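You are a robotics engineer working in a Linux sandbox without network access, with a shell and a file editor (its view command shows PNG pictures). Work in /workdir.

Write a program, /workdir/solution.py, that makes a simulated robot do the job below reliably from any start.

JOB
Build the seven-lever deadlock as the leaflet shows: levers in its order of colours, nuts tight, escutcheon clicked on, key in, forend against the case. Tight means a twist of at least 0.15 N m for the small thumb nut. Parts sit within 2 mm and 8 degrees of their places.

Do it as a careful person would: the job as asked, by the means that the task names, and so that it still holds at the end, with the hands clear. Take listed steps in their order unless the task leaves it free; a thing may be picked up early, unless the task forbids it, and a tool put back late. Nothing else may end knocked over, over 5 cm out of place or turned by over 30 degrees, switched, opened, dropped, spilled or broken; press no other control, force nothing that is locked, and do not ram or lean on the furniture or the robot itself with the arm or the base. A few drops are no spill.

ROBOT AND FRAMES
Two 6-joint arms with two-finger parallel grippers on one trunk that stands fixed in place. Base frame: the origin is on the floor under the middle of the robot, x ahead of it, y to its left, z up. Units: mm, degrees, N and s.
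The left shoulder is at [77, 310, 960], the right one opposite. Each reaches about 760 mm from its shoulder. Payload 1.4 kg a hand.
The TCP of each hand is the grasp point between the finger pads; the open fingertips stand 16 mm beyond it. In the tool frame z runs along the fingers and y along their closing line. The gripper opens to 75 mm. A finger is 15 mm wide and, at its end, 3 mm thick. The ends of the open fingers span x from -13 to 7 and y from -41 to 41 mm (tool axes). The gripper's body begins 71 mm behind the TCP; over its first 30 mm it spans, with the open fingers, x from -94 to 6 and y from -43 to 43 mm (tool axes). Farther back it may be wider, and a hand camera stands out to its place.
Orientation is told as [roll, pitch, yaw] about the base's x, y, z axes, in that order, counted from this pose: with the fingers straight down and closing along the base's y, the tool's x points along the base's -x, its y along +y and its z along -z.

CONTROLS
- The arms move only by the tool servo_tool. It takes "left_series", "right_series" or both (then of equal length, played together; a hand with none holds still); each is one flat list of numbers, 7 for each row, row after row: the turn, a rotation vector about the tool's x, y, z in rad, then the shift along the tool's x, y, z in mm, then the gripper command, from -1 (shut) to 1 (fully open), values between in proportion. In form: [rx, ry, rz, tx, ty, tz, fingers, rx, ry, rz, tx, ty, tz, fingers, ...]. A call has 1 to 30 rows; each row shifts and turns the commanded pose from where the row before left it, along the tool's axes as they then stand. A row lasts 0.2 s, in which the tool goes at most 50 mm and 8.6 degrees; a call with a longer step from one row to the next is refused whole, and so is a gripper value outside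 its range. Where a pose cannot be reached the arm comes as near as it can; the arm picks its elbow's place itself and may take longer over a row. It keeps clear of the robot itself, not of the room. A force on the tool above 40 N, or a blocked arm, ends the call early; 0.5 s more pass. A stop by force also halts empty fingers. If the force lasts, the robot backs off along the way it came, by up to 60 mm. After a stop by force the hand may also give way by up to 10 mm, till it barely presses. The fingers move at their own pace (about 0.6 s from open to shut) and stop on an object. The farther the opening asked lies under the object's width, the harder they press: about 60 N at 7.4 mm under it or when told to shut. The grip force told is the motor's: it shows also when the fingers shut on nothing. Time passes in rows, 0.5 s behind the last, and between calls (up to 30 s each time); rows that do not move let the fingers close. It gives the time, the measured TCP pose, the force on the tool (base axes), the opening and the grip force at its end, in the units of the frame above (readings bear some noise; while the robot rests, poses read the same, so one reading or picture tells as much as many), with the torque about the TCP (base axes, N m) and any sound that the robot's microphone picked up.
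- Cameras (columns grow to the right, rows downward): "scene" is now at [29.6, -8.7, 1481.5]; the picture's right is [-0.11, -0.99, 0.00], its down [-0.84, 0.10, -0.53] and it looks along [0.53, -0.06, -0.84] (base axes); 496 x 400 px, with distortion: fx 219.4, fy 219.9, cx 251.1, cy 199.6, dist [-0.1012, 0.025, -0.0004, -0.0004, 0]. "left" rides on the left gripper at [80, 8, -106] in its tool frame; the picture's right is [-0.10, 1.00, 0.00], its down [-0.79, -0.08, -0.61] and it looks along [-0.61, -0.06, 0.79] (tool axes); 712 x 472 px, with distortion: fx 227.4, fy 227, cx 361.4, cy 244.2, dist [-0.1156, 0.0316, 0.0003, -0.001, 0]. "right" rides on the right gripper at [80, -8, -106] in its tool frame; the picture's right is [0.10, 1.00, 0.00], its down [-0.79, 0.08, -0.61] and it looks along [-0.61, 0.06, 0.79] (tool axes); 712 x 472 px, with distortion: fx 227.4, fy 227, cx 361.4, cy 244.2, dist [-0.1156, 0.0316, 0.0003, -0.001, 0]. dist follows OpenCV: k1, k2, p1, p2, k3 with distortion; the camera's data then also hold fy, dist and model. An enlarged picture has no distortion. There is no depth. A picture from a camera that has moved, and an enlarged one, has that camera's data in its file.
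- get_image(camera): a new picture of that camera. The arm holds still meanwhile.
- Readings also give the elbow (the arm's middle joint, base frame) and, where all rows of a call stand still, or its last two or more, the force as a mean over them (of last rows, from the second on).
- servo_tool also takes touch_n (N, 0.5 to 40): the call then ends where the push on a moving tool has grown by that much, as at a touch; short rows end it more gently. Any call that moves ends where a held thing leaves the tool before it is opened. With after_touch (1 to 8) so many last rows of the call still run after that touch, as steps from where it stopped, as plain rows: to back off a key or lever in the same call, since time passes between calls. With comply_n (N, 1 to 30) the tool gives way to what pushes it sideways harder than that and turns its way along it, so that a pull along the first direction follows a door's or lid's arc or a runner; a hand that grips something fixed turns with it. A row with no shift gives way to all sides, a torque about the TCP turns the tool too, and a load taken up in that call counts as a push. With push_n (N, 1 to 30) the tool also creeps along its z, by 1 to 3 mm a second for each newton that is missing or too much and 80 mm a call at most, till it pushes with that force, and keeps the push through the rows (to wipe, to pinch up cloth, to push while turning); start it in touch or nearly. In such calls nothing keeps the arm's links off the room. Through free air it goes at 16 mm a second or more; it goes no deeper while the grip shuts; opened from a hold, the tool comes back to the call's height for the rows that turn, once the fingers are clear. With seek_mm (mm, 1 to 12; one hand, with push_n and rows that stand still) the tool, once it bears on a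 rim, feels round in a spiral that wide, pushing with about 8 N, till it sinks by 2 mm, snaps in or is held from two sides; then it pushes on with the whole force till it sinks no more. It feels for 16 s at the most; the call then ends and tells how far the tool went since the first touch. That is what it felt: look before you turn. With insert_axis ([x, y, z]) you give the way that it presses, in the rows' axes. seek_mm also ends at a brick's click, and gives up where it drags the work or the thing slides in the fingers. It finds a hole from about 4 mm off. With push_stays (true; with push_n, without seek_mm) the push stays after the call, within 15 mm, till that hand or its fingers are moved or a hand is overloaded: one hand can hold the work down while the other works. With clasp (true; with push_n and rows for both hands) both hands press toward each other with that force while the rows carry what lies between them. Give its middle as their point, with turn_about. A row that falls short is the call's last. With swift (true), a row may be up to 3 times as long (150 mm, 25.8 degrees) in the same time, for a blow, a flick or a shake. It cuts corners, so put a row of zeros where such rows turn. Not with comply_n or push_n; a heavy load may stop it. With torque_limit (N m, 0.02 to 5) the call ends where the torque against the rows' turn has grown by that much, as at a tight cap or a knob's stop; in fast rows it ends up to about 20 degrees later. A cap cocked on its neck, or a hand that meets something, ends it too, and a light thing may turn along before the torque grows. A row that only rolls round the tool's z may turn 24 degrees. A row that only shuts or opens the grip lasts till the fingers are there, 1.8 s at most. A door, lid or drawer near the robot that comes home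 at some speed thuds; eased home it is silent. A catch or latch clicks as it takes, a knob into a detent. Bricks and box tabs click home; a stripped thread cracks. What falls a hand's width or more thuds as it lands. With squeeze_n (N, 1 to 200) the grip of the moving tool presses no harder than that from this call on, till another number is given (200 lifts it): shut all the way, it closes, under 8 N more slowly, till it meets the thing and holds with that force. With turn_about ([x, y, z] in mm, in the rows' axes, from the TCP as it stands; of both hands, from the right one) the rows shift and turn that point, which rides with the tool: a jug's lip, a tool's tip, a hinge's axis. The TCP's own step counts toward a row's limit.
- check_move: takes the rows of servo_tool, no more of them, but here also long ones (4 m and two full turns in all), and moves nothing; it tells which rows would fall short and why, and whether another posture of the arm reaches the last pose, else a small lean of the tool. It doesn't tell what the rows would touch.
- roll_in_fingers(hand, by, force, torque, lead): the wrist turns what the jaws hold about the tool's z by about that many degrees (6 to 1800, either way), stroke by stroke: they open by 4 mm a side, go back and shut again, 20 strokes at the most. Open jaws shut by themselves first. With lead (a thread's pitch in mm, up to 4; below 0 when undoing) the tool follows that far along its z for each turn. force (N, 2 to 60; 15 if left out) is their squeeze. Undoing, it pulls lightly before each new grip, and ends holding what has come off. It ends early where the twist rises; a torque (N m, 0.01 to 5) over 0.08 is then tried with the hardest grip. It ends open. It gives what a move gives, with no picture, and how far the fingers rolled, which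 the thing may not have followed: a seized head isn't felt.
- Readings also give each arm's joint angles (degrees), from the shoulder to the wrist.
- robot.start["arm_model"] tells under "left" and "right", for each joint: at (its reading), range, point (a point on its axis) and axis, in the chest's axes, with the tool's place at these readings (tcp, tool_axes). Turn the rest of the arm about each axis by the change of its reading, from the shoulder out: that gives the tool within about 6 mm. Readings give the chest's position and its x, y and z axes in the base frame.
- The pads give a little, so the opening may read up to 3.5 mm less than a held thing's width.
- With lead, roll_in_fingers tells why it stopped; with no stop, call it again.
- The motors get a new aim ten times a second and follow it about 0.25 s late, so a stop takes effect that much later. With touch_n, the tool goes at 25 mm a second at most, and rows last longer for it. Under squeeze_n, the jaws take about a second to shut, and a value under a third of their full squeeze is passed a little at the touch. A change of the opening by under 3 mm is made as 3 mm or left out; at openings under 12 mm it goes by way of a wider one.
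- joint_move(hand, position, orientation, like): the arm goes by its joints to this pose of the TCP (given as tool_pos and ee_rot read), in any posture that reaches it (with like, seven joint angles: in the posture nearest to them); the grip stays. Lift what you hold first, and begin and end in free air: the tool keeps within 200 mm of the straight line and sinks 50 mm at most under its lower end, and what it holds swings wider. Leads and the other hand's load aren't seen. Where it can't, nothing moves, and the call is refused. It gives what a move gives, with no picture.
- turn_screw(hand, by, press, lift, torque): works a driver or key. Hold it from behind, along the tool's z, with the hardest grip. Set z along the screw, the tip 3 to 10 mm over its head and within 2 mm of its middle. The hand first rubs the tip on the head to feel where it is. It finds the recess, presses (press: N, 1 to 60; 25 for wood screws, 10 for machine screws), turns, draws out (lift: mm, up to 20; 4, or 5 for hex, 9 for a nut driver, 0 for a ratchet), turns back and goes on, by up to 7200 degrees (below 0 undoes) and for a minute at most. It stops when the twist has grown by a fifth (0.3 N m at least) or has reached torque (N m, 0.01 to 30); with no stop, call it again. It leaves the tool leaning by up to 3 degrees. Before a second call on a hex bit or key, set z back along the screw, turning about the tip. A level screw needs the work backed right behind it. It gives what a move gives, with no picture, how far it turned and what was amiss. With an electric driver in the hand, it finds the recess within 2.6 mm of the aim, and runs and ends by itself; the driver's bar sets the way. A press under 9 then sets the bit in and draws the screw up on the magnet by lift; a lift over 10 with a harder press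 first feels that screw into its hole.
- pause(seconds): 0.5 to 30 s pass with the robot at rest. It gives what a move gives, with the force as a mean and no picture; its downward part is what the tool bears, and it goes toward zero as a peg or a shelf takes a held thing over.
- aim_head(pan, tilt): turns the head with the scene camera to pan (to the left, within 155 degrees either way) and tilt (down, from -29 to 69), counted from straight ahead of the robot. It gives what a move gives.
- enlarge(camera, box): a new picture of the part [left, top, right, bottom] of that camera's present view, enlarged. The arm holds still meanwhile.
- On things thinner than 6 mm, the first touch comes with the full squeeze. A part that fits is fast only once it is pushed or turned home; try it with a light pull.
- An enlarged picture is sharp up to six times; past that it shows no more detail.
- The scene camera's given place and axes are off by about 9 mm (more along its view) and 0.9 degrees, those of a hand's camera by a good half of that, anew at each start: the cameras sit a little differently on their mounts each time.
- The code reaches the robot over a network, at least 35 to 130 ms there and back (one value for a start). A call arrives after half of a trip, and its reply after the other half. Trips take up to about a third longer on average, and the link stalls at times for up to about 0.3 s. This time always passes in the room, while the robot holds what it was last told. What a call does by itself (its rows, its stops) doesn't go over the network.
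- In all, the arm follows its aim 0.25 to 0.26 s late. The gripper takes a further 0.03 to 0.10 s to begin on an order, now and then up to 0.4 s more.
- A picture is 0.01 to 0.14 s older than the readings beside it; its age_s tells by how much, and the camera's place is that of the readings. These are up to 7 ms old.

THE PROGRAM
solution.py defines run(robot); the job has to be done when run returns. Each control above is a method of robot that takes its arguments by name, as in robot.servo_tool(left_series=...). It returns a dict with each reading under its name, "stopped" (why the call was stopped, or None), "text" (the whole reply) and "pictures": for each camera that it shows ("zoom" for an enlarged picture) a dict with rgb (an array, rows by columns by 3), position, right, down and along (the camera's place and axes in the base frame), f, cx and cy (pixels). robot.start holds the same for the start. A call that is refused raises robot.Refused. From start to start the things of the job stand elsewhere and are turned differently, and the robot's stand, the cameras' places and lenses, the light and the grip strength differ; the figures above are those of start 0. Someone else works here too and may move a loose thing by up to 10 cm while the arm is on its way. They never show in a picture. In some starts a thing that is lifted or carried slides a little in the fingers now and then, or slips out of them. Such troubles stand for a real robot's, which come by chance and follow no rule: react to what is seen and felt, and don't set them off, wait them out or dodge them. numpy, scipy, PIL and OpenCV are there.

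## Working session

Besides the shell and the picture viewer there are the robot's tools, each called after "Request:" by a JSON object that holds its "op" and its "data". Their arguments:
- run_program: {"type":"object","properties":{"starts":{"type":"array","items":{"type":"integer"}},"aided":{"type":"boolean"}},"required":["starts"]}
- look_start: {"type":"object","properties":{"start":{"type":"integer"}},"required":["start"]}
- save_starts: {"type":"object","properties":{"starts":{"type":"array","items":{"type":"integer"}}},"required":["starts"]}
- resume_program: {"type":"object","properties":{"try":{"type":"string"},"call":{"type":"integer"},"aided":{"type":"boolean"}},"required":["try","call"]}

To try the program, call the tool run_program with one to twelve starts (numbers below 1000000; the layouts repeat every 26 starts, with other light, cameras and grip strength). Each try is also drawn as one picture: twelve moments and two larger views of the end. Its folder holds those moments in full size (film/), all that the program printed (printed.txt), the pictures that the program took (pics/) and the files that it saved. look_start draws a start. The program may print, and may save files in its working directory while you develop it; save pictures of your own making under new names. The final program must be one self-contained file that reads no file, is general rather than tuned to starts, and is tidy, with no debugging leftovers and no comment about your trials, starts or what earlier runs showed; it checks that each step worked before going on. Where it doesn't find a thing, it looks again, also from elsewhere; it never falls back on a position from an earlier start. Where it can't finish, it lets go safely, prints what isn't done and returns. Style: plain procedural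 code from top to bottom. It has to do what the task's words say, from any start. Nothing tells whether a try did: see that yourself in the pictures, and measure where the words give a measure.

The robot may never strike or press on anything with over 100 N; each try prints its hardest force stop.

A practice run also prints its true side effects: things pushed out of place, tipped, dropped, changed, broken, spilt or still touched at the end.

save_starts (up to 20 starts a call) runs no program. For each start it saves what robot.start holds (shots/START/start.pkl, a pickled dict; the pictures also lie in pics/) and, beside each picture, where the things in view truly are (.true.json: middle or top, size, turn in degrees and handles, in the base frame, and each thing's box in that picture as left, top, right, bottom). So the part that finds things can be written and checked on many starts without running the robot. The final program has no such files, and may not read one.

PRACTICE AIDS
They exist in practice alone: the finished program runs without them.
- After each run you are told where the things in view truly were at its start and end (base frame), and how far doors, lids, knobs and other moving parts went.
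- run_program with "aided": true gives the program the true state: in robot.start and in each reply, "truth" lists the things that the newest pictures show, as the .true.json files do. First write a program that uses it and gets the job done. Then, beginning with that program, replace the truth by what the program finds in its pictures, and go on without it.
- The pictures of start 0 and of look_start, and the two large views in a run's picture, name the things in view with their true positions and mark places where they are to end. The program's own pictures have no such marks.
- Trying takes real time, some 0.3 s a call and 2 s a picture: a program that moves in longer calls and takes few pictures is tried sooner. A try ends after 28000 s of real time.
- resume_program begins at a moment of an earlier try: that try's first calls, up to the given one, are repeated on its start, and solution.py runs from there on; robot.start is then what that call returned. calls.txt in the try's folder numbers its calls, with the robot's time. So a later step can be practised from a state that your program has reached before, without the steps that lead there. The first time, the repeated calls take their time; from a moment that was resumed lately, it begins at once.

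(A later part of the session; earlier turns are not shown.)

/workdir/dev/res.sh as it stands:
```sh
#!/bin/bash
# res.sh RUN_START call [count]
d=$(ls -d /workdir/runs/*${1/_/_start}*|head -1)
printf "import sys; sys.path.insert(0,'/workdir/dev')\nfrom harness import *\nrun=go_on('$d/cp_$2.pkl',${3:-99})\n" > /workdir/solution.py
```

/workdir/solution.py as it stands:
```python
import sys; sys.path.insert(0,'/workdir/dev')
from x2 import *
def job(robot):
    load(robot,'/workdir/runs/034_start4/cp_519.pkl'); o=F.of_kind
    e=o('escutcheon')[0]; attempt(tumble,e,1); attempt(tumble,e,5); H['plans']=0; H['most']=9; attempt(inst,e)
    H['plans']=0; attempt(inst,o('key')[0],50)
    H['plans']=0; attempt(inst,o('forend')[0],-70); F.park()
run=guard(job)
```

```bash
cd /workdir/dev; cat look.py
```

```text
from scipy.optimize import least_squares, linear_sum_assignment
from plan import *

# ---------------------------------------------------------------- finding things
# A thing has a kind, a pose, a shape, and a stand (a shape in its frame) while it rests on one.
TOP = flat(500, -10, TABLE)
TOP_HALF = (330, 570)
FINGER_REACH = 1.3    # mm by which the fingers reach beyond their fitted outline
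ON_EDGE = ("key", "forend")    # parts that stand on edge, and show only that edge to the hand that holds them
TILTS = [(0, 0), (0, -15), (0, 15), (0, -30), (0, 30), (-22, 0), (22, 0), *product((-20, 20), repeat=2)]    # of a part that leans on something
KIT = {"case": 1, "key": 1, "forend": 1, "cover": 1, "slide": 1, "lever": 7, "guide": 1, "escutcheon": 1, "nut": 2}


def stitch(pics, f):
    """Joins enlarged pictures of one camera into one."""
    low = np.min([-np.array([p["cx"], p["cy"]]) / p["f"] for p in pics], 0) * f
    high = np.max([(np.array(p["rgb"].shape[1::-1]) - (p["cx"], p["cy"])) / p["f"] for p in pics], 0) * f
    size = tuple(int(n) for n in high - low)
    total, weight = np.zeros((*size[::-1], 3), np.float32), np.zeros(size[::-1], np.float32)
    for p in pics:
        k = f / p["f"]
        M = np.array([[k, 0, -k * p["cx"] - low[0]], [0, k, -k * p["cy"] - low[1]]])
        fade = np.outer(*[np.minimum(np.arange(n), np.arange(n)[::-1]).clip(0, 20) for n in p["rgb"].shape[:2]])
        fade = cv2.warpAffine(fade.astype(np.float32), M, size) + 1e-4
        total += fade[..., None] * cv2.warpAffine(p["rgb"], M, size, flags=cv2.INTER_CUBIC, borderMode=cv2.BORDER_REPLICATE)
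        weight += fade
    return {**pics[0], "rgb": (total / weight[..., None]).round().astype(np.uint8), "f": f, "cx": -low[0], "cy": -low[1]}


def top_view():
    """The whole work top in one sharp view from the scene camera."""
    lens = S.lenses["scene"]
    rim = apply(TOP, [(x * TOP_HALF[0], y * TOP_HALF[1], z) for x in (-1, 1) for y in (-1, 0, 1) for z in (0, 40)])
    uv = np.clip(lens_pixels("scene", apply(inv(S.head), rim)), 0, lens["size"])
    tile = lens["size"] * max(lens["f"] / 1250, 1 / 6)
    low, high = uv.min(0), uv.max(0) - tile
    xs, ys = (np.linspace(a, b, int(np.ceil((b - a) / t / 0.92)) + 1) for a, b, t in zip(low, high, tile))
    pics = [enlarge("scene", np.array([x, y]), np.array([x, y]) + tile) for y in ys for x in xs]
    return {**make_view(stitch(pics, 1300.0)), "pose": S.head, "name": "scene"}


def lay_flat(C, thing, T, z):
    """The level pose at height z that shows to the camera at C as T (camera frame) does."""
    W = C @ T
    mid = corners(looks(thing), np.eye(4)).mean(0) * (thing.kind != "leaflet")
    origin, seen = C[:3, 3], apply(W, mid)
    level = pose(R=W[:3, :3]) if thing.kind == "leaflet" else flat(yaw=yaw_of(W))
    return shifted(level, origin + (seen - origin) * (z + mid[2] - origin[2]) / (seen[2] - origin[2]) - apply(level, mid))


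def face_colour(view, T, spots):
    """The median log colour at spots of a face with pose T (camera frame)."""
    uv = np.clip(np.round(pixels(view, apply(T, spots))).astype(int), 0, view["size"] - 1)
    return np.log(np.median(view["rgb"][uv[:, 1], uv[:, 0]], 0) + 8.0)


def lever_colour(view, lever):
    """A lever's colour in a view of the scene camera, from the part of it that the robot does not hide."""
    spots = np.array([(x, y, LEVER) for x in (-18, -15, -12, -8, -4, 0, 24, 27) for y in (-5, -2, 2, 5)])
    C = inv(view["pose"])
    shown = ~hidden(apply(C, apply(lever.pose, spots) - (6, 0, 0)), apply(C, ROBOT["quads"]))
    return face_colour(view, C @ lever.pose, spots[shown] if shown.any() else spots[:4])


def colour_gaps(some, others):
    d = np.array(some)[:, None] - np.array(others)
    light = d.mean(2, keepdims=True)
    return ((d - light) ** 2).sum(2) + 0.2 * light[..., 0] ** 2


def overlap(a, b):
    """Whether two things would take the same room on the top."""
    hulls = [cv2.convexHull(corners(t.shape, t.pose)[:, :2].astype(np.float32)) for t in (a, b)]
    return cv2.intersectConvexConvex(*hulls)[0] > 0.25 * min(cv2.contourArea(h) for h in hulls)


def sightings(view, kind, centre, half, count):
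    """Things of a kind that may lie in the view as they were laid out, within half of centre, each with its score."""
    C = inv(view["pose"])
    height, stand = STANDS.get(kind, (0.0, None))
    yaw, turn = (0, 0) if kind == "nut" else (-90, 30) if kind == "case" else (-90, 90) if stand and kind != "lever" else (0, 180)
    found = []
    for guess in scan(view, placed(MARKS[kind], flat(yaw=yaw)), C @ flat(*centre[:2], TABLE + height), half, turn, count=count):
        thing = SimpleNamespace(kind=kind, shape=SHAPES[kind], stand=stand, built=kind == "case", sure=False, perched=False, missed=[])
        shape = stand if kind == "cover" else looks(thing)
        thing.seen, thing.score = search(view, shape, guess @ flat(yaw=yaw), 4, 0, (0.7, 0.7, 3, 5, 5, 6), apply(C, ROBOT["quads"]), 1)
        thing.pose = thing.home = lay_flat(view["pose"], thing, thing.seen, TABLE + height)
        found.append(thing)
    return found


def pick_out(view, found, count, known):
    """The best of the sightings that are neither hidden by known things nor in their place."""
    chosen = []
    for thing in sorted(found, key=lambda t: -t.score):
        if len(chosen) == count or thing.score < 0.5:
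            break
        middle = apply(thing.seen, corners(thing.shape, np.eye(4)).mean(0, keepdims=True))
        behind = thing.kind != "case" and hidden(middle, screens(view, known + chosen))[0]
        if not behind and not any(overlap(thing, other) for other in known + chosen if other.kind != "leaflet"):
            chosen.append(thing)
    return chosen


def screens(view, things):
    """The faces of the things, of the empty stands, of the robot and of the hands that are out, in the view's frame."""
    quads = [shape["quads"] for shape in (ROBOT, *S.stands)] + [apply(t.pose, looks(t)["quads"]) for t in things]
    quads += [apply(hand(side), fingers(S.now[side + "_opening"])["quads"]) for side in (S.working, S.watching) if side]
    if S.working not in (view["name"], None):
        quads.append(apply(hand(S.working), BODY["quads"]))
    return apply(inv(view["pose"]), np.concatenate(quads))


def survey():
    """Finds the leaflet, the case and all parts."""
    view = top_view()
    for kind, count in KIT.items():
        found = sightings(view, kind, TOP[:3, 3], TOP_HALF, 10 + 3 * count)
        S.things += pick_out(view, found, count, S.things)
    return view


def find_sheet(view):
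    """The pose (camera frame) and score of the bright four-cornered sheet that has the leaflet's panels."""
    grey = cv2.GaussianBlur(view["rgb"].min(2), (0, 0), 0.7)
    K = np.array([[view["f"], 0, view["c"][0]], [0, view["f"], view["c"][1]], [0, 0, 1]])
    fits = [(np.eye(4), 0.0)]
    for level in range(60, 250, 8):
        for contour in cv2.findContours(np.uint8(grey > level), cv2.RETR_EXTERNAL, cv2.CHAIN_APPROX_SIMPLE)[0]:
            hull = cv2.convexHull(contour, clockwise=True)
            quad = cv2.approxPolyDP(hull, 0.02 * cv2.arcLength(hull, True), True)[:, 0].astype(float)
            if len(quad) == 4 and cv2.contourArea(hull) > 0.04 * view["f"] ** 2:
                quad = np.roll(quad, -np.argmax(quad[:, 1] - quad[:, 0]), 0)
                _, turn, shift = cv2.solvePnP(np.c_[SHEET, np.zeros(4)], quad, K, None, flags=cv2.SOLVEPNP_SQPNP)
                T = pose(shift.ravel(), rot(np.degrees(turn.ravel())))
                fits.append(refine(view, SHAPES["leaflet"], T, T, (5, 5, 5, 20, 20, 30), reaches=(3, 2, 1.5, 1)))
    return max(fits, key=lambda fit: fit[1])


def read_leaflet():
    """Finds the leaflet, and gives the colours that it shows for the seven levers, first to last."""
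    region = [(x, y, z) for x in (450, 1050) for y in (-480, 480) for z in (TABLE, TABLE + 320)]
    for least in (0.3, 0.5):
        view = look("scene", np.array(region))
        T, score = find_sheet(view)
        if score < least:
            return None
        region = corners(SHAPES["leaflet"], view["pose"] @ T, 25)
    leaflet = SimpleNamespace(kind="leaflet", shape=SHAPES["leaflet"], stand=None, built=False, seen=T)
    leaflet.pose = lay_flat(view["pose"], leaflet, T, TABLE)
    S.things.append(leaflet)
    lever = np.array([(32.5 + k, 51.5 - 0.33 * k + d, 0) for k in range(-4, 3) for d in (-1, 0, 1)])
    return [face_colour(view, T, lever + (PANEL_X + PANEL_W * (k % 6), PANEL_Y + PANEL_H * (2 - k // 6), 0)) for k in range(2, 9)]


def find_fingers(side):
    """Finds where the hand's camera sits, from its picture of the fingers."""
    arm = S.arms[side]
    poses = []
    for opening in (75, 45):
        shape = fingers(set_jaws(side, opening))
        view = look(side, apply(hand(side), [(x, y, z) for x in (-35, 15) for y in (-58, 58) for z in (-25, 25)]))
        fits = [search(view, shape, inv(arm.mount) @ flat(z=z), 9, 0, (0.4, 0.4, 0.4, 4, 4, 4)) for z in (-5, 0, 5)]
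        poses.append(max(fits, key=lambda fit: fit[1]))
    if min(score for _, score in poses) < 0.4:
        return False
    arm.mount = flat(z=-FINGER_REACH) @ inv(blend(poses[0][0], poses[1][0], 0.5))
    return True


def viewpoints(side, point, maps, distance=100.0):
    """Joint angles at which the hand's camera has the point in view from well above."""
    found = []
    for yaw in range(-120, 121, 20):
        for lean in (0, -20, -40):
            T = tool_pose(point, yaw, lean) @ flat(-15 + 0.7 * lean, 0, -distance)
            q = inverse(side, T)
            if joint_room(q) > 8 and hand_room(maps, T, 75, "wide") > 35:
                found.append(q)
    return found


def look_round(point, radius):
    """A hand camera's view of the top within radius of the point, or None where no hand can have one."""
    maps = height_maps()
    for distance in (1.2 * radius, 1.2 * radius + 60, 1.2 * radius + 120):
        aim = np.array([np.clip(point[0], 250, 700), point[1], TABLE + 20])
        options = [(side, q) for side in SIGN for q in viewpoints(side, aim, maps, distance)]
        if options:
            cameras = [(forward(side, q) @ S.arms[side].mount)[:3, 3] for side, q in options]
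            costs = [np.linalg.norm(C[:2] - (max(point[0], 230), point[1])) + 60 * (side != S.working) for C, (side, _) in zip(cameras, options)]
            side, q = options[int(np.argmin(costs))]
            S.arms[side].opening = 75.0
            travel(side, forward(side, q), 25)
            return look(side, corners(block(-radius, radius, -radius, radius, 0, 30), flat(*point[:2], TABLE)))
    return None


def adjust(sights, mounts, head):
    """Fits the joints' offsets, the cameras' poses and the landmarks' places to all sights of the landmarks."""
    marks = list({id(thing): thing for _, _, thing, _ in sights}.values())
    start = [t.pose for t in marks]

    def unpack(x):
        for k, (side, arm) in enumerate(S.arms.items()):
            arm.offset = arm.usual = x[9 * k:9 * k + 6]
            arm.mount = pose(R=rot(x[9 * k + 6:9 * k + 9])) @ mounts[side]
        S.head = head @ pose(x[21:24], rot(x[18:21]))
        for thing, T, (dx, dy, yaw) in zip(marks, start, x[24:].reshape(-1, 3)):
            thing.pose = T @ flat(dx, dy, 0, yaw)

    def errors(x):
        unpack(x)
        out = [x[:24] / np.r_[np.tile([0.7] + [1.5] * 5 + [0.4] * 3, 2), [0.6] * 3, 5, 5, 9]]
        for name, q, thing, seen in sights:
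            C = S.head if name == "scene" else forward(name, q + S.arms[name].offset) @ S.arms[name].mount
            a, b = (corners(looks(thing), T) for T in (seen, inv(C) @ thing.pose))
            miss = (a[:, :2] / a[:, 2:] - b[:, :2] / b[:, 2:]) * a[:, 2].mean() / 1.5
            out.append(miss.ravel() / (1 + (miss ** 2).mean() / 4) ** 0.25)
        return np.concatenate(out)

    fit = least_squares(errors, np.zeros(24 + 3 * len(marks)), method="lm")
    return errors(fit.x)


def calibration_tour(side):
    """Things to look at with a hand, each with the joint angles for it: the case from three sides, and parts far apart."""
    case, maps, tour = of_kind("case")[0], height_maps(), []
    options = viewpoints(side, apply(case.pose, (0, 0, 40)), maps)
    for _ in range(min(3, len(options))):
        tour.append((case, max(options, key=lambda q: min([np.linalg.norm(q - seen) for _, seen in tour], default=-abs(q[5])))))
    parts = [(t, viewpoints(side, t.pose[:3, 3], maps)) for t in of_kind("lever", "key", "slide") if t.pose[1, 3] * SIGN[side] > -100]
    parts = [(t, min(options, key=lambda q: abs(q[5]))) for t, options in parts if options]
    for _ in range(min(2, len(parts))):
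        tour.append(max(parts, key=lambda part: min([gap(part[0].pose, t.pose)[0] for t, _ in tour], default=0)))
    return tour


def match(shot):
    """The pose (camera frame) in which a shot's thing shows, or None."""
    side, thing = shot.side, shot.thing
    C = inv(forward(side, shot.q + S.arms[side].offset) @ S.arms[side].mount)
    tilts = [(0, 0, 0)] + [(a, b, 0) for a in (-4, 4) for b in (-4, 4)] * (thing.kind == "case")
    for tilt in tilts:
        for z in (0, -14, 14, -28, 28)[:5 if thing.kind == "case" else 3]:
            guess = C @ thing.pose @ pose((0, 0, z), rot(tilt))
            seen, score = search(shot.view, looks(thing), guess, 26 if thing.kind == "lever" else 50, 8, (3, 3, 3, 8, 8, 10), shot.hide, 2)
            if score > 0.52:
                return seen
    return None


def calibrate():
    """Looks at the case and some parts with each hand, to learn where the hands and the scene camera truly are."""
    case = of_kind("case")[0]
    mounts, head = {side: arm.mount for side, arm in S.arms.items()}, S.head
    sights, unmatched = [("scene", None, case, case.seen)], []

    def add_sight(shot):
        seen = match(shot)
        note("sight", shot.side, shot.thing, seen is not None)
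        if seen is not None:
            sights.extend([("scene", None, shot.thing, shot.thing.seen)] * (shot.thing is not case) + [(shot.side, shot.q, shot.thing, seen)])
            adjust(sights, mounts, head)
            for thing in S.things:
                if not any(thing is sight[2] for sight in sights):
                    thing.pose = lay_flat(S.head, thing, thing.seen, thing.pose[2, 3])
        return seen is not None

    for side in S.arms:
        for thing, q in calibration_tour(side):
            travel(side, forward(side, q), 35)
            view = look(side, corners(looks(thing), thing.pose, (45, 45, 0)))
            shot = SimpleNamespace(side=side, q=read_joints(side), thing=thing, view=view, hide=screens(view, []))
            if not add_sight(shot):
                unmatched.append(shot)
    for shot in unmatched:
        add_sight(shot)
    for side in S.arms:
        if sum(name == side for name, *_ in sights) < 2:
            raise Stuck(f"the {side} hand's camera does not find the case")


def near(point, without=None):
    return [t for t in S.things if t is not without and t is not S.held and np.linalg.norm(t.pose[:2, 3] - point[:2]) < 170]


def place_hand(side, T):
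    """Takes it that the hand truly is at T."""
    S.arms[side].offset = inverse(side, T) - read_joints(side)


def least_score(thing):
    """The share of a thing's outline that has to be found: less for the clear cover."""
    return 0.38 if thing.kind == "cover" else 0.45


def shown_share(view, shape, T, hide):
    """How much of a shape's outline lies in the view and is not hidden."""
    return len(outline(view, shape, T, hide)[0]) / (len(outline(view, shape, T, margin=-1e4)[0]) + 1)


def take_bearings(view, thing, point):
    """Corrects where a hand's view of a thing was taken from, by the lock, a stand or a part on one near the point; False where none shows."""
    shapes = [placed(lock_shape(), of_kind("case")[0].pose), *[shape for shape in S.stands if len(shape["ends"])]]
    shapes += [placed(looks(t), t.pose) for t in S.things if t.stand is not None and t is not thing]
    marks = [(shape, pose(corners(shape, np.eye(4)).mean(0))) for shape in shapes]
    hide = screens(view, [])
    for shape, F in sorted(marks, key=lambda mark: np.linalg.norm(mark[1][:2, 3] - point[:2]))[:3]:
        shape, guess = placed(shape, inv(F)), inv(view["pose"]) @ F
        if shown_share(view, shape, guess, hide) > 0.6:
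            fits = [search(view, shape, guess @ flat(z=z), 14, 0, (1, 1, 2, 6, 6, 6), hide, 2) for z in (-7, 0, 7)]
            T, score = max(fits, key=lambda fit: fit[1])
            note("bearings", score, inv(guess) @ T)
            if score > 0.5:
                view["pose"] = shifted(view["pose"], (F - view["pose"] @ T)[:3, 3])
                place_hand(view["name"], view["pose"] @ inv(S.arms[view["name"]].mount))
                return True
    return False


def float_of(thing, T, play):
    """How far a part that seems to be perched at T is above what it lies on, within play."""
    return np.clip(headroom(height_maps(thing)["tight"], apply(T, surface(thing.shape["quads"], 2.0))), -play, play)


def locate(side, thing):
    """Measures a loose thing's pose with a hand's camera; False where it is not there."""
    rest, sway = rest_of(thing), 5 if thing.perched else 0.5
    shape, L, spread = placed(looks(thing), rest), thing.pose @ inv(rest), (sway, sway, 4, 6, 6, 3)
    halves = (0, 180) if not thing.sure and thing.kind in ("guide", "escutcheon", "forend", "cover", "key") else (0,)
    for radius, turn, heights in ((9, 10, (0,)), (24, 20, (-7, 0, 7))):
        view = look(side, corners(shape, L, np.r_[1, 1, 0] * (40 if thing.perched else radius + 3)))
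        play = 2 if thing.perched and take_bearings(view, thing, L[:3, 3]) else 10
        C, hide = inv(view["pose"]), screens(view, near(L[:3, 3], thing))
        turn *= thing.kind != "nut" or abs(rest[2, 2]) < 0.5
        fits = [max((search(view, shape, C @ L @ flat(z=z, yaw=yaw), radius, turn, spread, hide) for z in heights), key=lambda fit: fit[1])
                for yaw in halves]
        T, score = fits[int(fits[-1][1] > fits[0][1] + 0.1 * (thing.stand is not None))]
        note("locate", thing, [f[1] for f in fits], inv(L) @ view["pose"] @ T)
        if score > least_score(thing):
            break
    else:
        return False
    if thing.kind == "lever" and not thing.sure:
        shapes = [lever_shape(cut) for cut in range(len(BELLIES))]
        (T, _), thing.shape = max(((refine(view, s, T, T, spread, hide, (2.5, 1.5, 1)), s) for s in shapes), key=lambda fit: fit[0][1])
    W = view["pose"] @ T
    if thing.perched:
        error = float_of(thing, W @ rest, play)
    else:
        W, error = flat(*W[:3, 3], yaw_of(W)), W[2, 3] - L[2, 3]
    place_hand(side, shifted(hand(side), (0, 0, -error)))
    thing.pose, thing.sure = shifted(W, (0, 0, -error)) @ rest, True
    return True


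def search_views(last):
    """Views in which to look for a lost thing, each with the middle and half size of what it shows."""
    if last is not None:
        yield look_round(last, 90), last, 80
        park()
        yield top_view(), TOP[:3, 3], TOP_HALF
    spots = [np.array([x, y, TABLE]) for x in (230, 400, 570, 720) for y in range(-425, 426, 170)]
    for spot in spots if last is None else sorted(spots, key=lambda spot: np.linalg.norm(spot - last)):
        yield look_round(spot, 110), spot, 100


def find_missing():
    """Looks with the hands for the parts that the scene camera does not show."""
    views = search_views(None)
    while missing := [kind for kind, count in KIT.items() if len(of_kind(kind)) < count]:
        view, centre, half = next(views, (None, None, None))
        if centre is None:
            raise Stuck(f"the {missing[0]} is nowhere to be seen")
        for kind in missing if view else ():
            S.things += pick_out(view, sightings(view, kind, centre, half, 10), KIT[kind] - len(of_kind(kind)), S.things)


def lying_fits(view, thing, centre, half, tilts, guesses=()):
    """The poses in which a loose part may lie within half of centre, on the top or perched on something, the likeliest first."""
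    C, top, own = inv(view["pose"]), height_maps(thing)["tight"], surface(thing.shape["quads"], 3.0)
    twins, leaflet = [C @ t.pose for t in of_kind(thing.kind) if t is not thing], of_kind("leaflet")[0]
    hide = np.concatenate([screens(view, []), 0.2 * apply(C @ leaflet.pose, block(-218, 218, -3, 305, -1, 0)["quads"])])
    around = centre + np.mgrid[-1:1:41j, -1:1:41j, 0:1].reshape(3, -1).T * np.r_[np.ones(2) * half + 30, 0]
    highest = min(heights_at(top, around).max(), TABLE + RIM + COVER)

    def is_twin(W):
        T = C @ W
        alike = [other for other in twins if thing.kind == "nut" or abs(T[:3, 0] @ other[:3, 0]) > 0.98]
        return any(np.linalg.norm(T[:3, 3] * other[2, 3] / T[2, 3] - other[:3, 3]) < 6 for other in alike)

    def covered(W):
        return np.mean(heights_at(top, apply(W, own)) > TABLE)

    def fit(W, rest, may_perch=True):
        shape, L = placed(looks(thing), rest), C @ W @ inv(rest)
        for perched in {covered(W) > 0, covered(W) > 0.4} & {False, may_perch}:
            sway = 12 if perched else 1
            T, score = refine(view, shape, L, L, (sway, sway, 5, 5, 5, 6), hide)
            P, shown = view["pose"] @ T, len(outline(view, shape, T, hide)[0])
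            rests = abs(headroom(top, apply(P @ rest, own))) < 11 if perched else abs(P[2, 3] - TABLE) < 11 and tilt_of(P) < 6
            if rests and score > least_score(thing) and shown_share(view, shape, T, hide) > 0.5 and not is_twin(P @ rest):
                worth = (score - 0.2 - 0.03 * perched) * np.sqrt(shown * T[2, 3] / view["f"])
                fits.append(SimpleNamespace(pose=P @ rest, score=score, perched=perched, worth=worth))

    fits = []
    for W, z in product(guesses, (-5, 0, 5)):
        rest = rest_of(SimpleNamespace(kind=thing.kind, pose=W))
        for T in scan(view, placed(looks(thing), rest), C @ W @ inv(rest) @ flat(z=z), 12, 6, hide, 2):
            fit(view["pose"] @ T @ rest, rest)
    for rest, tilt in product(RESTS[thing.kind][thing.kind == "key":None if thing.sure or thing.kind != "lever" else 1], tilts):
        Q, size = pose(R=rot((*tilt, 0))) @ rest, np.ptp(apply(rest, own), axis=0)
        squat = size[2] < 1.5 * size[:2].min()
        for height in np.arange(TABLE + 8 * any(tilt), highest + 8 if squat else TABLE + 1, 20 if any(tilt) else 17):
            poses = [view["pose"] @ T @ Q for T in scan(view, placed(looks(thing), Q), C @ flat(*centre[:2], height), half, 180, count=12)]
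            poses = [W for W in poses if abs(headroom(top, apply(W, own))) < 14 or height == TABLE and covered(W) < 0.4]
            for W in [W for W in poses if not is_twin(W)][:3]:
                fit(W, rest, squat)
    return sorted(fits, key=lambda found: -found.worth)


def look_closely(thing, T):
    """A close view of a part that may lie at T, from another side than the last view; None where no hand can have one."""
    maps, spots, options = height_maps(), apply(T, surface(thing.shape["quads"], 5.0)), []
    middle, other_eye = middle_of(thing, T), eye(S.working or "scene")[:3, 3]
    quads = np.concatenate([shape["quads"] for shape in (ROBOT, *S.stands, *[placed(looks(t), t.pose) for t in near(middle, thing)])])
    for side, distance in product(SIGN, (55, 90)):
        for q in viewpoints(side, middle, maps, distance):
            C = forward(side, q) @ S.arms[side].mount
            P = apply(inv(C), spots)
            P = P[~hidden(P, apply(inv(C), quads))]
            if len(P) > 3 and trunk_cost(side, forward(side, q), 75) < np.inf:
                a, b = (v / np.linalg.norm(v) for v in (C[:3, 3] - middle, other_eye - middle))
                area = cv2.contourArea(cv2.convexHull(np.float32(P[:, :2] / P[:, 2:])))
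                options.append((area * min(0.3 + np.linalg.norm(a - b), 0.8) * (1 + (side == S.working)), side, q))
    if not options:
        return None
    _, side, q = max(options, key=lambda option: option[0])
    S.arms[side].opening = 75.0
    travel(side, forward(side, q), 25)
    return look(side, corners(thing.shape, T, 30))


def confirm(thing, found):
    """Looks closely whether a lost part lies as it was found, and takes its pose where it does."""
    view, middle = look_closely(thing, found.pose), middle_of(thing, found.pose)
    if view is None:
        return False
    play = 2 if take_bearings(view, thing, middle) else 10
    fits = lying_fits(view, thing, middle, 20, TILTS[:1], [found.pose])
    if (fits or [found])[0].perched:
        fits = sorted(fits + lying_fits(view, thing, middle, 20, TILTS[1:]), key=lambda fit: -fit.worth)
    note("confirm", thing, found.pose, [(f.score, f.worth, f.pose) for f in fits[:2]])
    agreed = fits and max(gap(fits[0].pose, found.pose)) < 12
    if not fits or max(fits[0].score - 0.05, agreed * (fits[0].score + found.score) / 2) < least_score(thing) + 0.04:
        return False
    thing.pose, thing.perched, thing.missed = fits[0].pose, fits[0].perched, []
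    if thing.perched:
        thing.pose = shifted(thing.pose, (0, 0, -float_of(thing, thing.pose, play)))
    else:
        put_level(thing)
    return True


def put_level(thing):
    """Takes it that a part lies level on the bare top."""
    L = thing.pose @ inv(rest_of(thing))
    thing.pose, thing.perched, thing.missed = flat(*L[:2, 3], TABLE, yaw_of(L)) @ rest_of(thing), False, []


def find_again(thing):
    """Looks for a part that is not where it was: round that place, on the whole top, then everywhere from close by."""
    last, tried = middle_of(thing), []
    if thing.stand is not None:
        S.stands.append(placed(thing.stand, thing.pose))
        thing.home, thing.stand = thing.pose, None

    def tries_left(found):
        return 1 + (found.score > least_score(thing) + 0.2) - sum(np.linalg.norm(middle_of(thing, found.pose) - p) < 12 for p in tried)

    for view, centre, half in search_views(last):
        if view and view["name"] != "scene":
            take_bearings(view, thing, centre)
        for tilts, least in ((TILTS[:1], least_score(thing) + 0.1), (TILTS, 0)) if view else ():
            fits = lying_fits(view, thing, centre, half, tilts, [thing.home])
            note("lying", thing, [(f.score, f.worth, f.pose) for f in fits[:3]])
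            for _ in range(2):
                fits = [found for found in fits if found.score > least and tries_left(found) > 0]
                if fits:
                    if confirm(thing, fits[0]):
                        note("found again", thing, thing.pose, thing.perched)
                        return
                    tried.append(middle_of(thing, fits[0].pose))
    raise Stuck(f"the {thing.kind} is nowhere to be seen")


def held_pose():
    return hand(S.working) @ S.in_hand


def lock_shape():
    """The case with all that is built into it and shows, in the case's frame."""
    frame = inv(of_kind("case")[0].pose)
    return join(*[placed(t.shape, frame @ t.pose) for t in S.things if t.built and t.kind != "cover"])


def look_at_lock(side):
    """Finds where the hand truly is from a picture of the lock; gives the view, or None where the lock does not show."""
    case = of_kind("case")[0]
    points = corners(SHAPES["case"], case.pose, (4, -8, 0))
    if S.held:
        points = np.vstack([points, corners(S.held.shape, held_pose(), 6)])
    view = look(side, points)
    hide = screens(view, [t for t in near(case.pose[:3, 3]) if not t.built])
    if S.held:
        hide = np.concatenate([hide, apply(inv(view["pose"]) @ held_pose(), looks(S.held)["quads"])])
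    guess, shape, spread = inv(view["pose"]) @ case.pose, lock_shape(), (0.3, 0.3, 0.6, 4, 4, 3)
    T, score = max(refine(view, shape, guess, guess, spread, hide), search(view, shape, guess, 6, 0, spread, hide, 1), key=lambda fit: fit[1])
    for z in (0, -9, 9):
        if score < 0.42:
            T, score = max((T, score), search(view, shape, guess @ flat(z=z), 22, 3, (1.5, 1.5, 2, 6, 6, 6), hide), key=lambda fit: fit[1])
    note("lock", score, inv(guess) @ T)
    if score < 0.36:
        return None
    view["pose"] = case.pose @ inv(T)
    place_hand(side, view["pose"] @ inv(S.arms[side].mount))
    return view


def find_in_hand(views):
    """Measures how the held part sits in the fingers, where it may have slid; False where it does not show well enough."""
    guess, shape, H = held_pose(), looks(S.held), hand(S.working)
    sights = [(view, inv(view["pose"]), screens(view, near(H[:3, 3]))) for view in views]
    turns = S.held.kind != "nut"
    spread = (1.5, 1.5, 1.5 if turns else 0.01, 2, 2, 2)

    def best(starts):
        return max((refine_in(sights, shape, P, P, spread) for P in starts), key=lambda fit: fit[1], default=(guess, 0.0))

    def scanned(P, radius, turn, count):
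        view, C, hide = sights[0]
        return [] if S.held.kind in ON_EDGE else [view["pose"] @ T for T in scan(view, shape, C @ P, radius, turn * turns, hide, count)]

    T, score = best([guess])
    slid = [shifted(guess, 4 * H[:3, :3] @ (np.cos(a), 0, np.sin(a))) for a in np.arange(8) * np.pi / 4]
    other = best(slid + scanned(guess, 4, 4, 2))
    T, score = other if other[1] > score + 0.03 else (T, score)
    if score < (0.3 if S.held.kind == "cover" else 0.5):
        tilted = [H @ pose((0, 0, 12 + z), rot((0, tilt, 0))) @ flat(z=-12) @ S.in_hand for tilt in range(-21, 22, 7) for z in (-3, 0, 3)]
        other = best([Q for P in tilted for Q in scanned(P, 7, 6, 1) or [P]])
        T, score = other if other[1] > score + 0.1 else (T, score)
    note("in hand", S.held, score, inv(guess) @ T)
    if score > 0.33:
        S.in_hand = inv(H) @ T
    return score > 0.33
```

```bash
cd /workdir/dev; cat act.py plan.py; cat sm.py; cat lg.sh; ./res.sh 048_4 665 1; cat ../solution.py; ls ../runs/048_start4
```

```text
from itertools import product
from types import SimpleNamespace
from parts import *
from see import *

# ---------------------------------------------------------------- working the robot
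STIFFNESS = np.array([80.0, 80, 80, 10, 10, 10])    # N m for each radian that a joint is off its aim
FRICTION = np.array([0.14, 0.38, 0.32, 0.25, 0.18, 0.26])    # degrees by which a joint trails its aim
MOST_SAG = np.array([20.0, 20, 20, 4, 4, 4])    # mm and degrees by which the hand may be aimed beyond its goal
S = SimpleNamespace()    # all that is known: the last readings, the arms, the things


class Stuck(Exception):
    """The job cannot go on."""


class Slipped(Exception):
    """The held part has left the fingers."""


def command(control, **args):
    reply = getattr(S.robot, control)(**args)
    S.now.update(reply)
    S.clicks += "click" in reply["text"] or "snap" in reply["text"]
    return reply


def read_joints(side):
    return inverse(side, read_pose(S.now, side))


def joints(side):
    """The arm's true joint angles."""
    return read_joints(side) + S.arms[side].offset


def hand(side):
    return forward(side, joints(side))


def camera(side):
    return hand(side) @ S.arms[side].mount


def aim_for(side, q):
    """The aim at which the arm comes to rest with the true joint angles q."""
    arm = S.arms[side]
    T = forward(side, q - arm.offset)
    return inverse(side, pose(T[:3, 3] + arm.sag[:3], rot(arm.sag[3:]) @ T[:3, :3]))


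def learn_sag(side, q, gain):
    """Corrects later aims by how far the arm has come to rest from the joint angles q."""
    arm, A, B = S.arms[side], hand(side), forward(side, q)
    arm.sag = np.clip(arm.sag + gain * np.r_[B[:3, 3] - A[:3, 3], rotvec(B[:3, :3] @ A[:3, :3].T)], -MOST_SAG, MOST_SAG)


def anchor(side):
    """Sets the arm's aim afresh, near where it is."""
    arm = S.arms[side]
    arm.aim = aim_for(side, joints(side))
    T = forward(side, arm.aim)
    turn = Rotation.from_matrix(T[:3, :3] @ FINGERS_DOWN).as_euler("xyz", degrees=True)
    try:
        command("joint_move", hand=side, position=T[:3, 3].tolist(), orientation=turn.tolist(), like=S.now[side + "_joint angles"])
    except S.robot.Refused:
        arm.aim = read_joints(side)


def steps(side, a, b):
    """Poses from the joint angles a to b, none farther from the last than a row can go."""
    mm, degrees = gap(forward(side, a), forward(side, b))
    if mm < 45 and degrees < 8 and abs(b - a).max() < 12:
        return [forward(side, b)]
    return steps(side, a, (a + b) / 2) + steps(side, (a + b) / 2, b)


def send(side, aims, **options):
    """Plays joint aims as rows; False where the arm was stopped or fell short."""
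    arm = S.arms[side]
    rows, q, C = [], arm.aim, forward(side, arm.aim)
    for aim in np.clip(aims, Q_LOW, Q_HIGH):
        for T in steps(side, q, aim):
            D, C = inv(C) @ T, T
            rows.append([*np.radians(rotvec(D[:3, :3])), *D[:3, 3], arm.opening / 37.5 - 1])
        q = aim
    for k in range(0, len(rows), 30):
        reply = command("servo_tool", **{side + "_series": np.ravel(rows[k:k + 30]).tolist()}, **options)
        gone = S.held is not None and ("left the tool" in reply["text"] or reply[S.working + "_opening"] < 0.4 * S.width)
        if gone or reply["stopped"] or "out of reach" in reply["text"]:
            arm.aim, arm.lost = read_joints(side), True
            if gone:
                raise Slipped
            return False
    arm.aim = q
    return True


def glide(side, goals, free=True, extra=0.0):
    """Leads the arm through true joint angles, aiming ahead of them by the joints' friction and sag, and by extra.

    False where it was stopped, or was held back on a way that should be free.
    """
    arm = S.arms[side]
    q, aims = joints(side), []
    for goal, more in zip(goals, np.broadcast_to(extra, (len(goals), 6))):
        arm.way = np.clip(arm.way + (goal - q) / 0.04, -1, 1)
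        aims.append(aim_for(side, goal) + arm.way * FRICTION + more)
        q = goal
    done = send(side, aims)
    if done and free:
        if gap(hand(side), forward(side, q))[0] > 18:
            send(side, [aim_for(side, joints(side))] * 2)
            arm.lost = True
            return False
        learn_sag(side, q, 0.45)
    return done


def eased(n):
    return 0.5 - 0.5 * np.cos(np.pi * np.arange(1, n + 1) / n)


def line(side, A, B, pace):
    """Joint angles along a straight way, about pace mm a row."""
    mm, degrees = gap(A, B)
    return [inverse(side, blend(A, B, s)) for s in eased(int(max(mm / pace, degrees / 4)) + 2)]


def settle(side, T):
    """Brings the hand to T from close by, with a fading shake that frees the joints from their friction."""
    arm, goal = S.arms[side], inverse(side, T)
    shake = [FRICTION * (1, 1, -1, 1, 1, 1) * size * (-1) ** k for k, size in enumerate(np.linspace(2.3, 0.7, 8)) for _ in range(2)]
    arm.way = np.zeros(6)
    done = send(side, [aim_for(side, goal) + step for step in (*shake, 0)])
    if done:
        learn_sag(side, goal, 0.7)
    return done


def move(side, T, pace=8.0, within=None):
    """Moves the hand straight to T, and corrects till it is within so many mm."""
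    if gap(hand(side), T)[0] > 4 or within is None:
        if not glide(side, line(side, hand(side), T, pace)):
            return False
    for _ in range(3):
        if within is None or gap(hand(side), T)[0] < within:
            break
        if not settle(side, T):
            return False
    return True


def set_jaws(side, opening, squeeze=200.0):
    arm = S.arms[side]
    arm.opening = float(np.clip(opening, 0, 75))
    send(side, [arm.aim], squeeze_n=squeeze)
    return S.now[side + "_opening"]


def load_angles(side, force, point=None):
    """How far the joints' aims must lie beyond them for the hand to press with that force (N) at that point."""
    T = hand(side)
    moment = np.zeros(3) if point is None else np.cross(point - T[:3, 3], force)
    return np.degrees(jacobian(side, joints(side)).T @ np.r_[force, moment] / 1000 / STIFFNESS)


def lens_pixels(name, P):
    """Where points (camera frame) lie in a camera's plain picture."""
    lens = S.lenses[name]
    xy = np.clip(P[:, :2] / np.maximum(P[:, 2:], 10), -2, 2)
    r2 = (xy ** 2).sum(1, keepdims=True)
    return xy * (1 + lens["dist"][0] * r2 + lens["dist"][1] * r2 ** 2) * lens["f"] + (lens["cx"], lens["cy"])


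def enlarge(name, low, high):
    """An enlarged picture that holds the pixels from low to high."""
    size = S.lenses[name]["size"]
    half = size * np.clip(((high - low) / size).max(), 1 / 6, 1) / 2
    mid = np.clip((low + high) / 2, half, size - half)
    return command("enlarge", camera=name, box=[int(v) for v in (*(mid - half), *(mid + half))])["pictures"]["zoom"]


def eye(name):
    """The true pose of a camera."""
    return S.head if name == "scene" else camera(name)


def look(name, points):
    """An enlarged view round the points (base frame)."""
    uv = lens_pixels(name, apply(inv(eye(name)), points))
    uv = np.clip(uv, 0, S.lenses[name]["size"])
    return {**make_view(enlarge(name, uv.min(0), uv.max(0))), "pose": eye(name), "name": name}


def corners(shape, T, margin=0.0):
    points = np.concatenate([shape["quads"].reshape(-1, 3), shape["ends"].reshape(-1, 3)])
    low, high = points.min(0) - margin, points.max(0) + margin
    return apply(T, [np.where([k & 1, k & 2, k & 4], high, low) for k in range(8)])
from act import *

# ---------------------------------------------------------------- room for the hands
CELL = 0.5
MAP_LOW, MAP_SIZE = np.array([0.0, -750.0]), np.array([2000, 3000])
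PARK = {"left": tool_pose((250, 470, 980)), "right": tool_pose((250, -470, 980))}


def surface(quads, step):
    """Points spread over faces."""
    points = []
    for a, b, c, d in quads:
        n, m = (int(max(np.linalg.norm(p), np.linalg.norm(q)) / step) + 2 for p, q in ((b - a, c - d), (d - a, c - b)))
        u, v = (g.reshape(-1, 1) for g in np.meshgrid(np.linspace(0, 1, n), np.linspace(0, 1, m)))
        points.append((a + u * (b - a)) * (1 - v) + (d + u * (c - d)) * v)
    return np.unique(np.concatenate(points).round(1), axis=0)


FINGER_POINTS = surface(SHAPES["finger"]["quads"], 2.0)
FINGER_POINTS[:, 0] -= np.clip(-3 - FINGER_POINTS[:, 0] / 2, 0, 2)
ROOT_POINTS = surface(block(-96, 6, 1.5, 23, -71, -56)["quads"], 12.0)
HAND_CAMERA = placed(block(-11, 11, -32, 32, -23, 0), pose((80, 0, -106), rot((0, -37.5, 0))))
BODY = join(block(-94, 6, -43, 43, -101, -71), block(-94, 6, -50, 50, -250, -101), block(6, 85, -32, 32, -135, -118), HAND_CAMERA)
BODY_POINTS = surface(BODY["quads"], 12.0)


def of_kind(*kinds):
    return [thing for thing in S.things if thing.kind in kinds]


def looks(thing):
    """The thing with its stand as a camera sees it: the cover hides nothing."""
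    shape = {**thing.shape, "quads": thing.shape["quads"][:0]} if thing.kind == "cover" else thing.shape
    return shape if thing.stand is None else join(shape, thing.stand)


def rest_of(thing):
    """The rest that is nearest to how a part lies."""
    return max(RESTS[thing.kind], key=lambda rest: rest[2, :3] @ thing.pose[2, :3])


def middle_of(thing, T=None):
    return corners(thing.shape, thing.pose if T is None else T).mean(0)


def maps_of(shapes):
    """The heights of shapes over the top, in tenths of a mm: as they are, and widened by 2.5 and 10 mm."""
    quads = np.concatenate([shape["quads"] for shape in shapes])
    quads = quads[np.cross(quads[:, 2] - quads[:, 0], quads[:, 3] - quads[:, 1])[:, 2] > 1e-3]
    for _ in range(8):
        steep = np.abs(quads[:, [0, 3], 2] - quads[:, [1, 2], 2]).max(1) > 1.5
        a, b, c, d = quads[steep].transpose(1, 0, 2)
        halves = [np.stack([a, (a + b) / 2, (c + d) / 2, d], 1), np.stack([(a + b) / 2, b, c, (c + d) / 2], 1)]
        quads = np.roll(np.concatenate([quads[~steep], *halves]), 1, 1)
    top = np.zeros(MAP_SIZE[::-1], np.uint16)
    for quad in quads[np.argsort(quads[..., 2].max(1))]:
        cv2.fillConvexPoly(top, np.int32((quad[:, :2] - MAP_LOW) / CELL * 8), max(10 * (quad[:, 2].max() - TABLE), 0), shift=3)
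    disc = cv2.getStructuringElement(cv2.MORPH_ELLIPSE, (11, 11))
    return {"tight": top, "near": cv2.dilate(top, disc), "wide": cv2.dilate(top, np.ones((41, 41), np.uint8))}


def height_maps(without=None):
    """The heights of all that stands on the top."""
    shapes = [ROBOT, *S.stands, *[placed(t.stand, t.pose) for t in S.things if t.stand is not None]]
    shapes += [placed(t.shape, t.pose) for t in S.things if t is not without and t is not S.held]
    return maps_of(shapes + [placed(GUIDE_ROOM, t.pose) for t in of_kind("guide") if t.built])


def bare_room(top):
    """A map of how far the top is bare all round."""
    return cv2.distanceTransform(np.uint8(top == 0), cv2.DIST_L2, 3) * CELL


def map_at(grid, points):
    i = np.clip(np.round((points[:, :2] - MAP_LOW) / CELL).astype(int), 0, MAP_SIZE - 1)
    return grid[i[:, 1], i[:, 0]]


def heights_at(top, points):
    return TABLE + map_at(top, points) / 10


def headroom(top, points):
    """How far the points could be lowered before one of them meets something."""
    return (points[:, 2] - heights_at(top, points)).min()


def both_sides(points, opening):
    """Points of one finger, for both fingers at that opening."""
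    points = points + (0, opening / 2, 0)
    return np.concatenate([points, points * (1, -1, 1)])


def bulk(T, opening):
    """Points on the hand behind its fingers, with a margin below them."""
    return apply(T, np.concatenate([BODY_POINTS, both_sides(ROOT_POINTS, opening)])) - (0, 0, 4)


def finger_room(top, T, opening):
    return headroom(top, apply(T, both_sides(FINGER_POINTS, opening)))


def hand_room(maps, T, opening, margin):
    """How far the hand could be lowered from T before it meets something."""
    return min(finger_room(maps[margin], T, opening), headroom(maps["wide"], bulk(T, opening)))


def reach_cost(side, poses):
    """What speaks against the arm's posture at these poses: joints near their ends, and a straight elbow."""
    q = np.array([inverse(side, T) for T in poses])
    room = min(joint_room(q), joint_room(q - S.arms[side].usual))
    return np.inf if room < 4 else 0.4 * max(13 - room, 0) + 0.1 * max(54 - q[:, 2].min(), 0)


def trunk_cost(side, T, opening):
    """What speaks against the hand being at T, where the robot, going by its own readings, keeps it off the trunk."""
    own = forward(side, inverse(side, T) - S.arms[side].usual)
    outer = [(x, y * (opening / 2 + 23), -48) for x in (-66, 6.5) for y in (-1, 1)] + [(x, y, -71) for x in (-100, 6) for y in (-52, 52)]
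    room = apply(own, outer)[:, 0].min() - TRUNK_X
    return np.inf if room < 5 else 0.2 * max(20 - room, 0)


def way_over(side, start, T, margin):
    """Joint angles from start to T that clear everything on the top by the margin; a held part is kept as low as that allows."""
    maps, opening = height_maps(), max(S.arms[side].opening, S.now[side + "_opening"])
    laden = S.held is not None and side == S.working
    load = apply(S.in_hand, surface(S.held.shape["quads"], 8.0)) if laden else np.zeros((1, 3))
    for height in TABLE + np.arange(20, 320, 15):
        A, B = (shifted(P, (0, 0, max(height - P[2, 3], 0))) for P in (start, T))
        a, b = (np.clip(inverse(side, P), Q_LOW + 4, Q_HIGH - 4) for P in (A, B))
        mm, degrees = gap(A, B)
        shares = np.r_[0, eased(2 * int(max(mm / (18 if laden else 24), degrees / 4.5, abs(b - a).max() / 5)) + 4)]
        poses = np.array([forward(side, a + s * (b - a)) for s in shares])
        room = np.array([min(hand_room(maps, P, opening, "wide"), headroom(maps["wide"], apply(P, load))) - margin for P in poses])
        if room.min() > 0:
            break
    if laden:
        room[[0, -1]] = np.minimum(room[[0, -1]], ((A - start)[2, 3], (B - T)[2, 3]))
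        apart = np.linalg.norm(poses[:, None, :2, 3] - poses[:, :2, 3], axis=2)
        poses[:, 2, 3] -= (room.clip(0) + 0.8 * (apart - 15).clip(0)).min(1)
    up, down = (line(side, P, Q, 14) if gap(P, Q)[0] > 1 else [] for P, Q in ((start, poses[0]), (poses[-1], T)))
    return up + [inverse(side, P) for P in poses[2::2]] + down


def go_over(side, T, margin):
    """Takes the hand, and what it holds, over everything to T."""
    arm = S.arms[side]
    arm.offset = arm.usual
    for _ in range(3):
        if arm.lost:
            arm.lost = False
            glide(side, line(side, hand(side), shifted(hand(side), (0, 0, 15)), 8))
            anchor(side)
        if glide(side, way_over(side, hand(side), T, margin)):
            return
    raise Stuck(f"the {side} arm is stopped on its way")


def travel(side, T, margin=12.0):
    """Takes a hand to T to work there; the other one makes room first."""
    for other in {S.watching, S.working if S.working != side else None} - {None}:
        go_over(other, PARK[other], 25)
    S.working, S.watching = side, None
    go_over(side, T, margin)


def park():
    if S.working:
        travel(S.working, PARK[S.working], 25)
    S.working = None
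import sys,glob,re
# sm.py RUN [starts]: one line a part
for r in sorted(glob.glob(f'/workdir/runs/{int(sys.argv[1]):03d}_start*')):
    if len(sys.argv)>2 and r.split('start')[-1] not in sys.argv[2:]: continue
    print('==',r.split('/')[-1],end=''); cur=None; cnt={}
    def fl():
        global cnt
        if cnt: print(' '+' '.join(f'{k}{v}' for k,v in cnt.items()),end=''); cnt={}
    for l in open(r+'/log.txt'):
        w=l.split()
        if len(w)<4 or not w[0].isdigit():
            if 'Error' in l or 'Stuck' in l or 'Refused' in l or 'full.py' in l: fl(); print('\n   '+l.strip()[-110:],end='')
            continue
        k=w[3]; rest=' '.join(w[4:])
        if k=='plan': fl(); print(f"\n{w[0]:>3} {w[2]} {w[4][:3]} {w[5][0]}{'' if w[-1]=='None' else ' STAGE'}",end='')
        elif k=='locate': s=re.findall(r'\(([^)]*)\)',rest)[0]; print(' L'+s.replace('0.','.').replace(' ','/'),end='')
        elif k in('peck','sink','height','nip','run'): cnt[k[0]]=cnt.get(k[0],0)+1
        elif k=='seated': fl(); print(' ='+' '.join(w[5:]).replace('0.','.'),end='')
        elif k in('lock','in','at','gripped','CHECKPOINT','before','nut','pressed','stroke','press','poke','poked','let','sight'): pass
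        else: fl(); print(f" <{w[0]} {k} {rest[:90]}>",end='')
    fl(); print()
#!/bin/bash
# lg.sh RUN [grep -v pattern]
f=$(ls -d /workdir/runs/*${1/_/_start})/log.txt
grep -vE "${2:- lock | in hand }" $f | cut -d' ' -f1,3- | cut -c1-${3:-130}
import sys; sys.path.insert(0,'/workdir/dev')
from harness import *
run=go_on('/workdir/runs/048_start4/cp_665.pkl',1)
calls.txt
cp_539.pkl
cp_556.pkl
cp_644.pkl
cp_658.pkl
cp_665.pkl
cp_675.pkl
cp_679.pkl
cp_686.pkl
cp_690.pkl
cp_697.pkl
cp_701.pkl
cp_709.pkl
cp_713.pkl
cp_723.pkl
cp_727.pkl
cp_740.pkl
cp_746.pkl
cp_777.pkl
film.png
glide.txt
log.txt
printed.txt
solution.py
v
```

Request:
{"op": "resume_program", "data": {"try": "048_start4", "call": 665, "aided": true}}

```text
start 4: the program ran to its end; ended at 2425 s after 235 calls; force stops 0; side effects: none; picture: runs/049_start4/film.png
truly, at the start (base frame, mm): deadlock slide middle [294.0, 26.0, 751.0], turned 102.0 degrees; key guide middle [452.0, -313.0, 751.0], turned 174.0 degrees; deadlock lever middle [365.0, 241.0, 759.0], turned 179.0 degrees; deadlock lever middle [513.0, 305.0, 759.0], turned -177.0 degrees; deadlock lever middle [371.0, 357.0, 759.0], turned 178.0 degrees; deadlock lever middle [526.0, 190.0, 759.0], turned -172.0 degrees; deadlock lever middle [362.0, 183.0, 759.0], turned 174.0 degrees; deadlock lever middle [368.0, 299.0, 759.0], turned 178.0 degrees; deadlock lever middle [520.0, 247.0, 759.0], turned -172.0 degrees; deadlock cover middle [344.0, -174.0, 760.0], turned -121.0 degrees; deadlock key middle [538.0, -81.0, 781.0], turned -104.0 degrees; deadlock forend middle [547.0, -292.0, 763.0], turned -98.0 degrees; small thumb nut middle [262.0, -148.0, 745.0], turned -124.0 degrees; small thumb nut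 middle [476.0, -383.0, 745.0], turned -64.0 degrees; keyhole escutcheon middle [373.0, -308.0, 746.0], turned -67.0 degrees; cover rest middle [344.0, -174.0, 749.0], turned -121.0 degrees
truly, at the end (base frame, mm): deadlock slide middle [445.0, -19.0, 776.0], turned -90.0 degrees; key guide middle [420.0, -1.0, 776.0], turned -90.0 degrees; deadlock lever middle [446.0, 4.0, 770.0], turned -88.0 degrees; deadlock lever middle [445.0, 4.0, 775.0], turned -89.0 degrees; deadlock lever middle [445.0, 4.0, 786.0], turned -90.0 degrees; deadlock lever middle [445.0, 4.0, 780.0], turned -90.0 degrees; deadlock lever middle [445.0, 4.0, 773.0], turned -90.0 degrees; deadlock lever middle [445.0, 4.0, 778.0], turned -90.0 degrees; deadlock cover middle [435.0, -5.0, 790.0], turned -90.0 degrees; deadlock key middle [307.0, -36.0, 743.0], turned 31.0 degrees; deadlock forend middle [547.0, -292.0, 763.0], turned -98.0 degrees; small thumb nut middle [419.0, -41.0, 798.0], turned 123.0 degrees; small thumb nut middle [418.0, 34.0, 798.0], turned 159.0 degrees; keyhole escutcheon middle [420.0, -1.0, 794.0], turned -89.0 degrees; latch plate middle [335.0, -661.0, 760.0], turned 3.0 degrees; long lever rest middle [367.0, 270.0, 749.0], turned -93.0 degrees
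Stopped: plan limit. Not done: rest.
```

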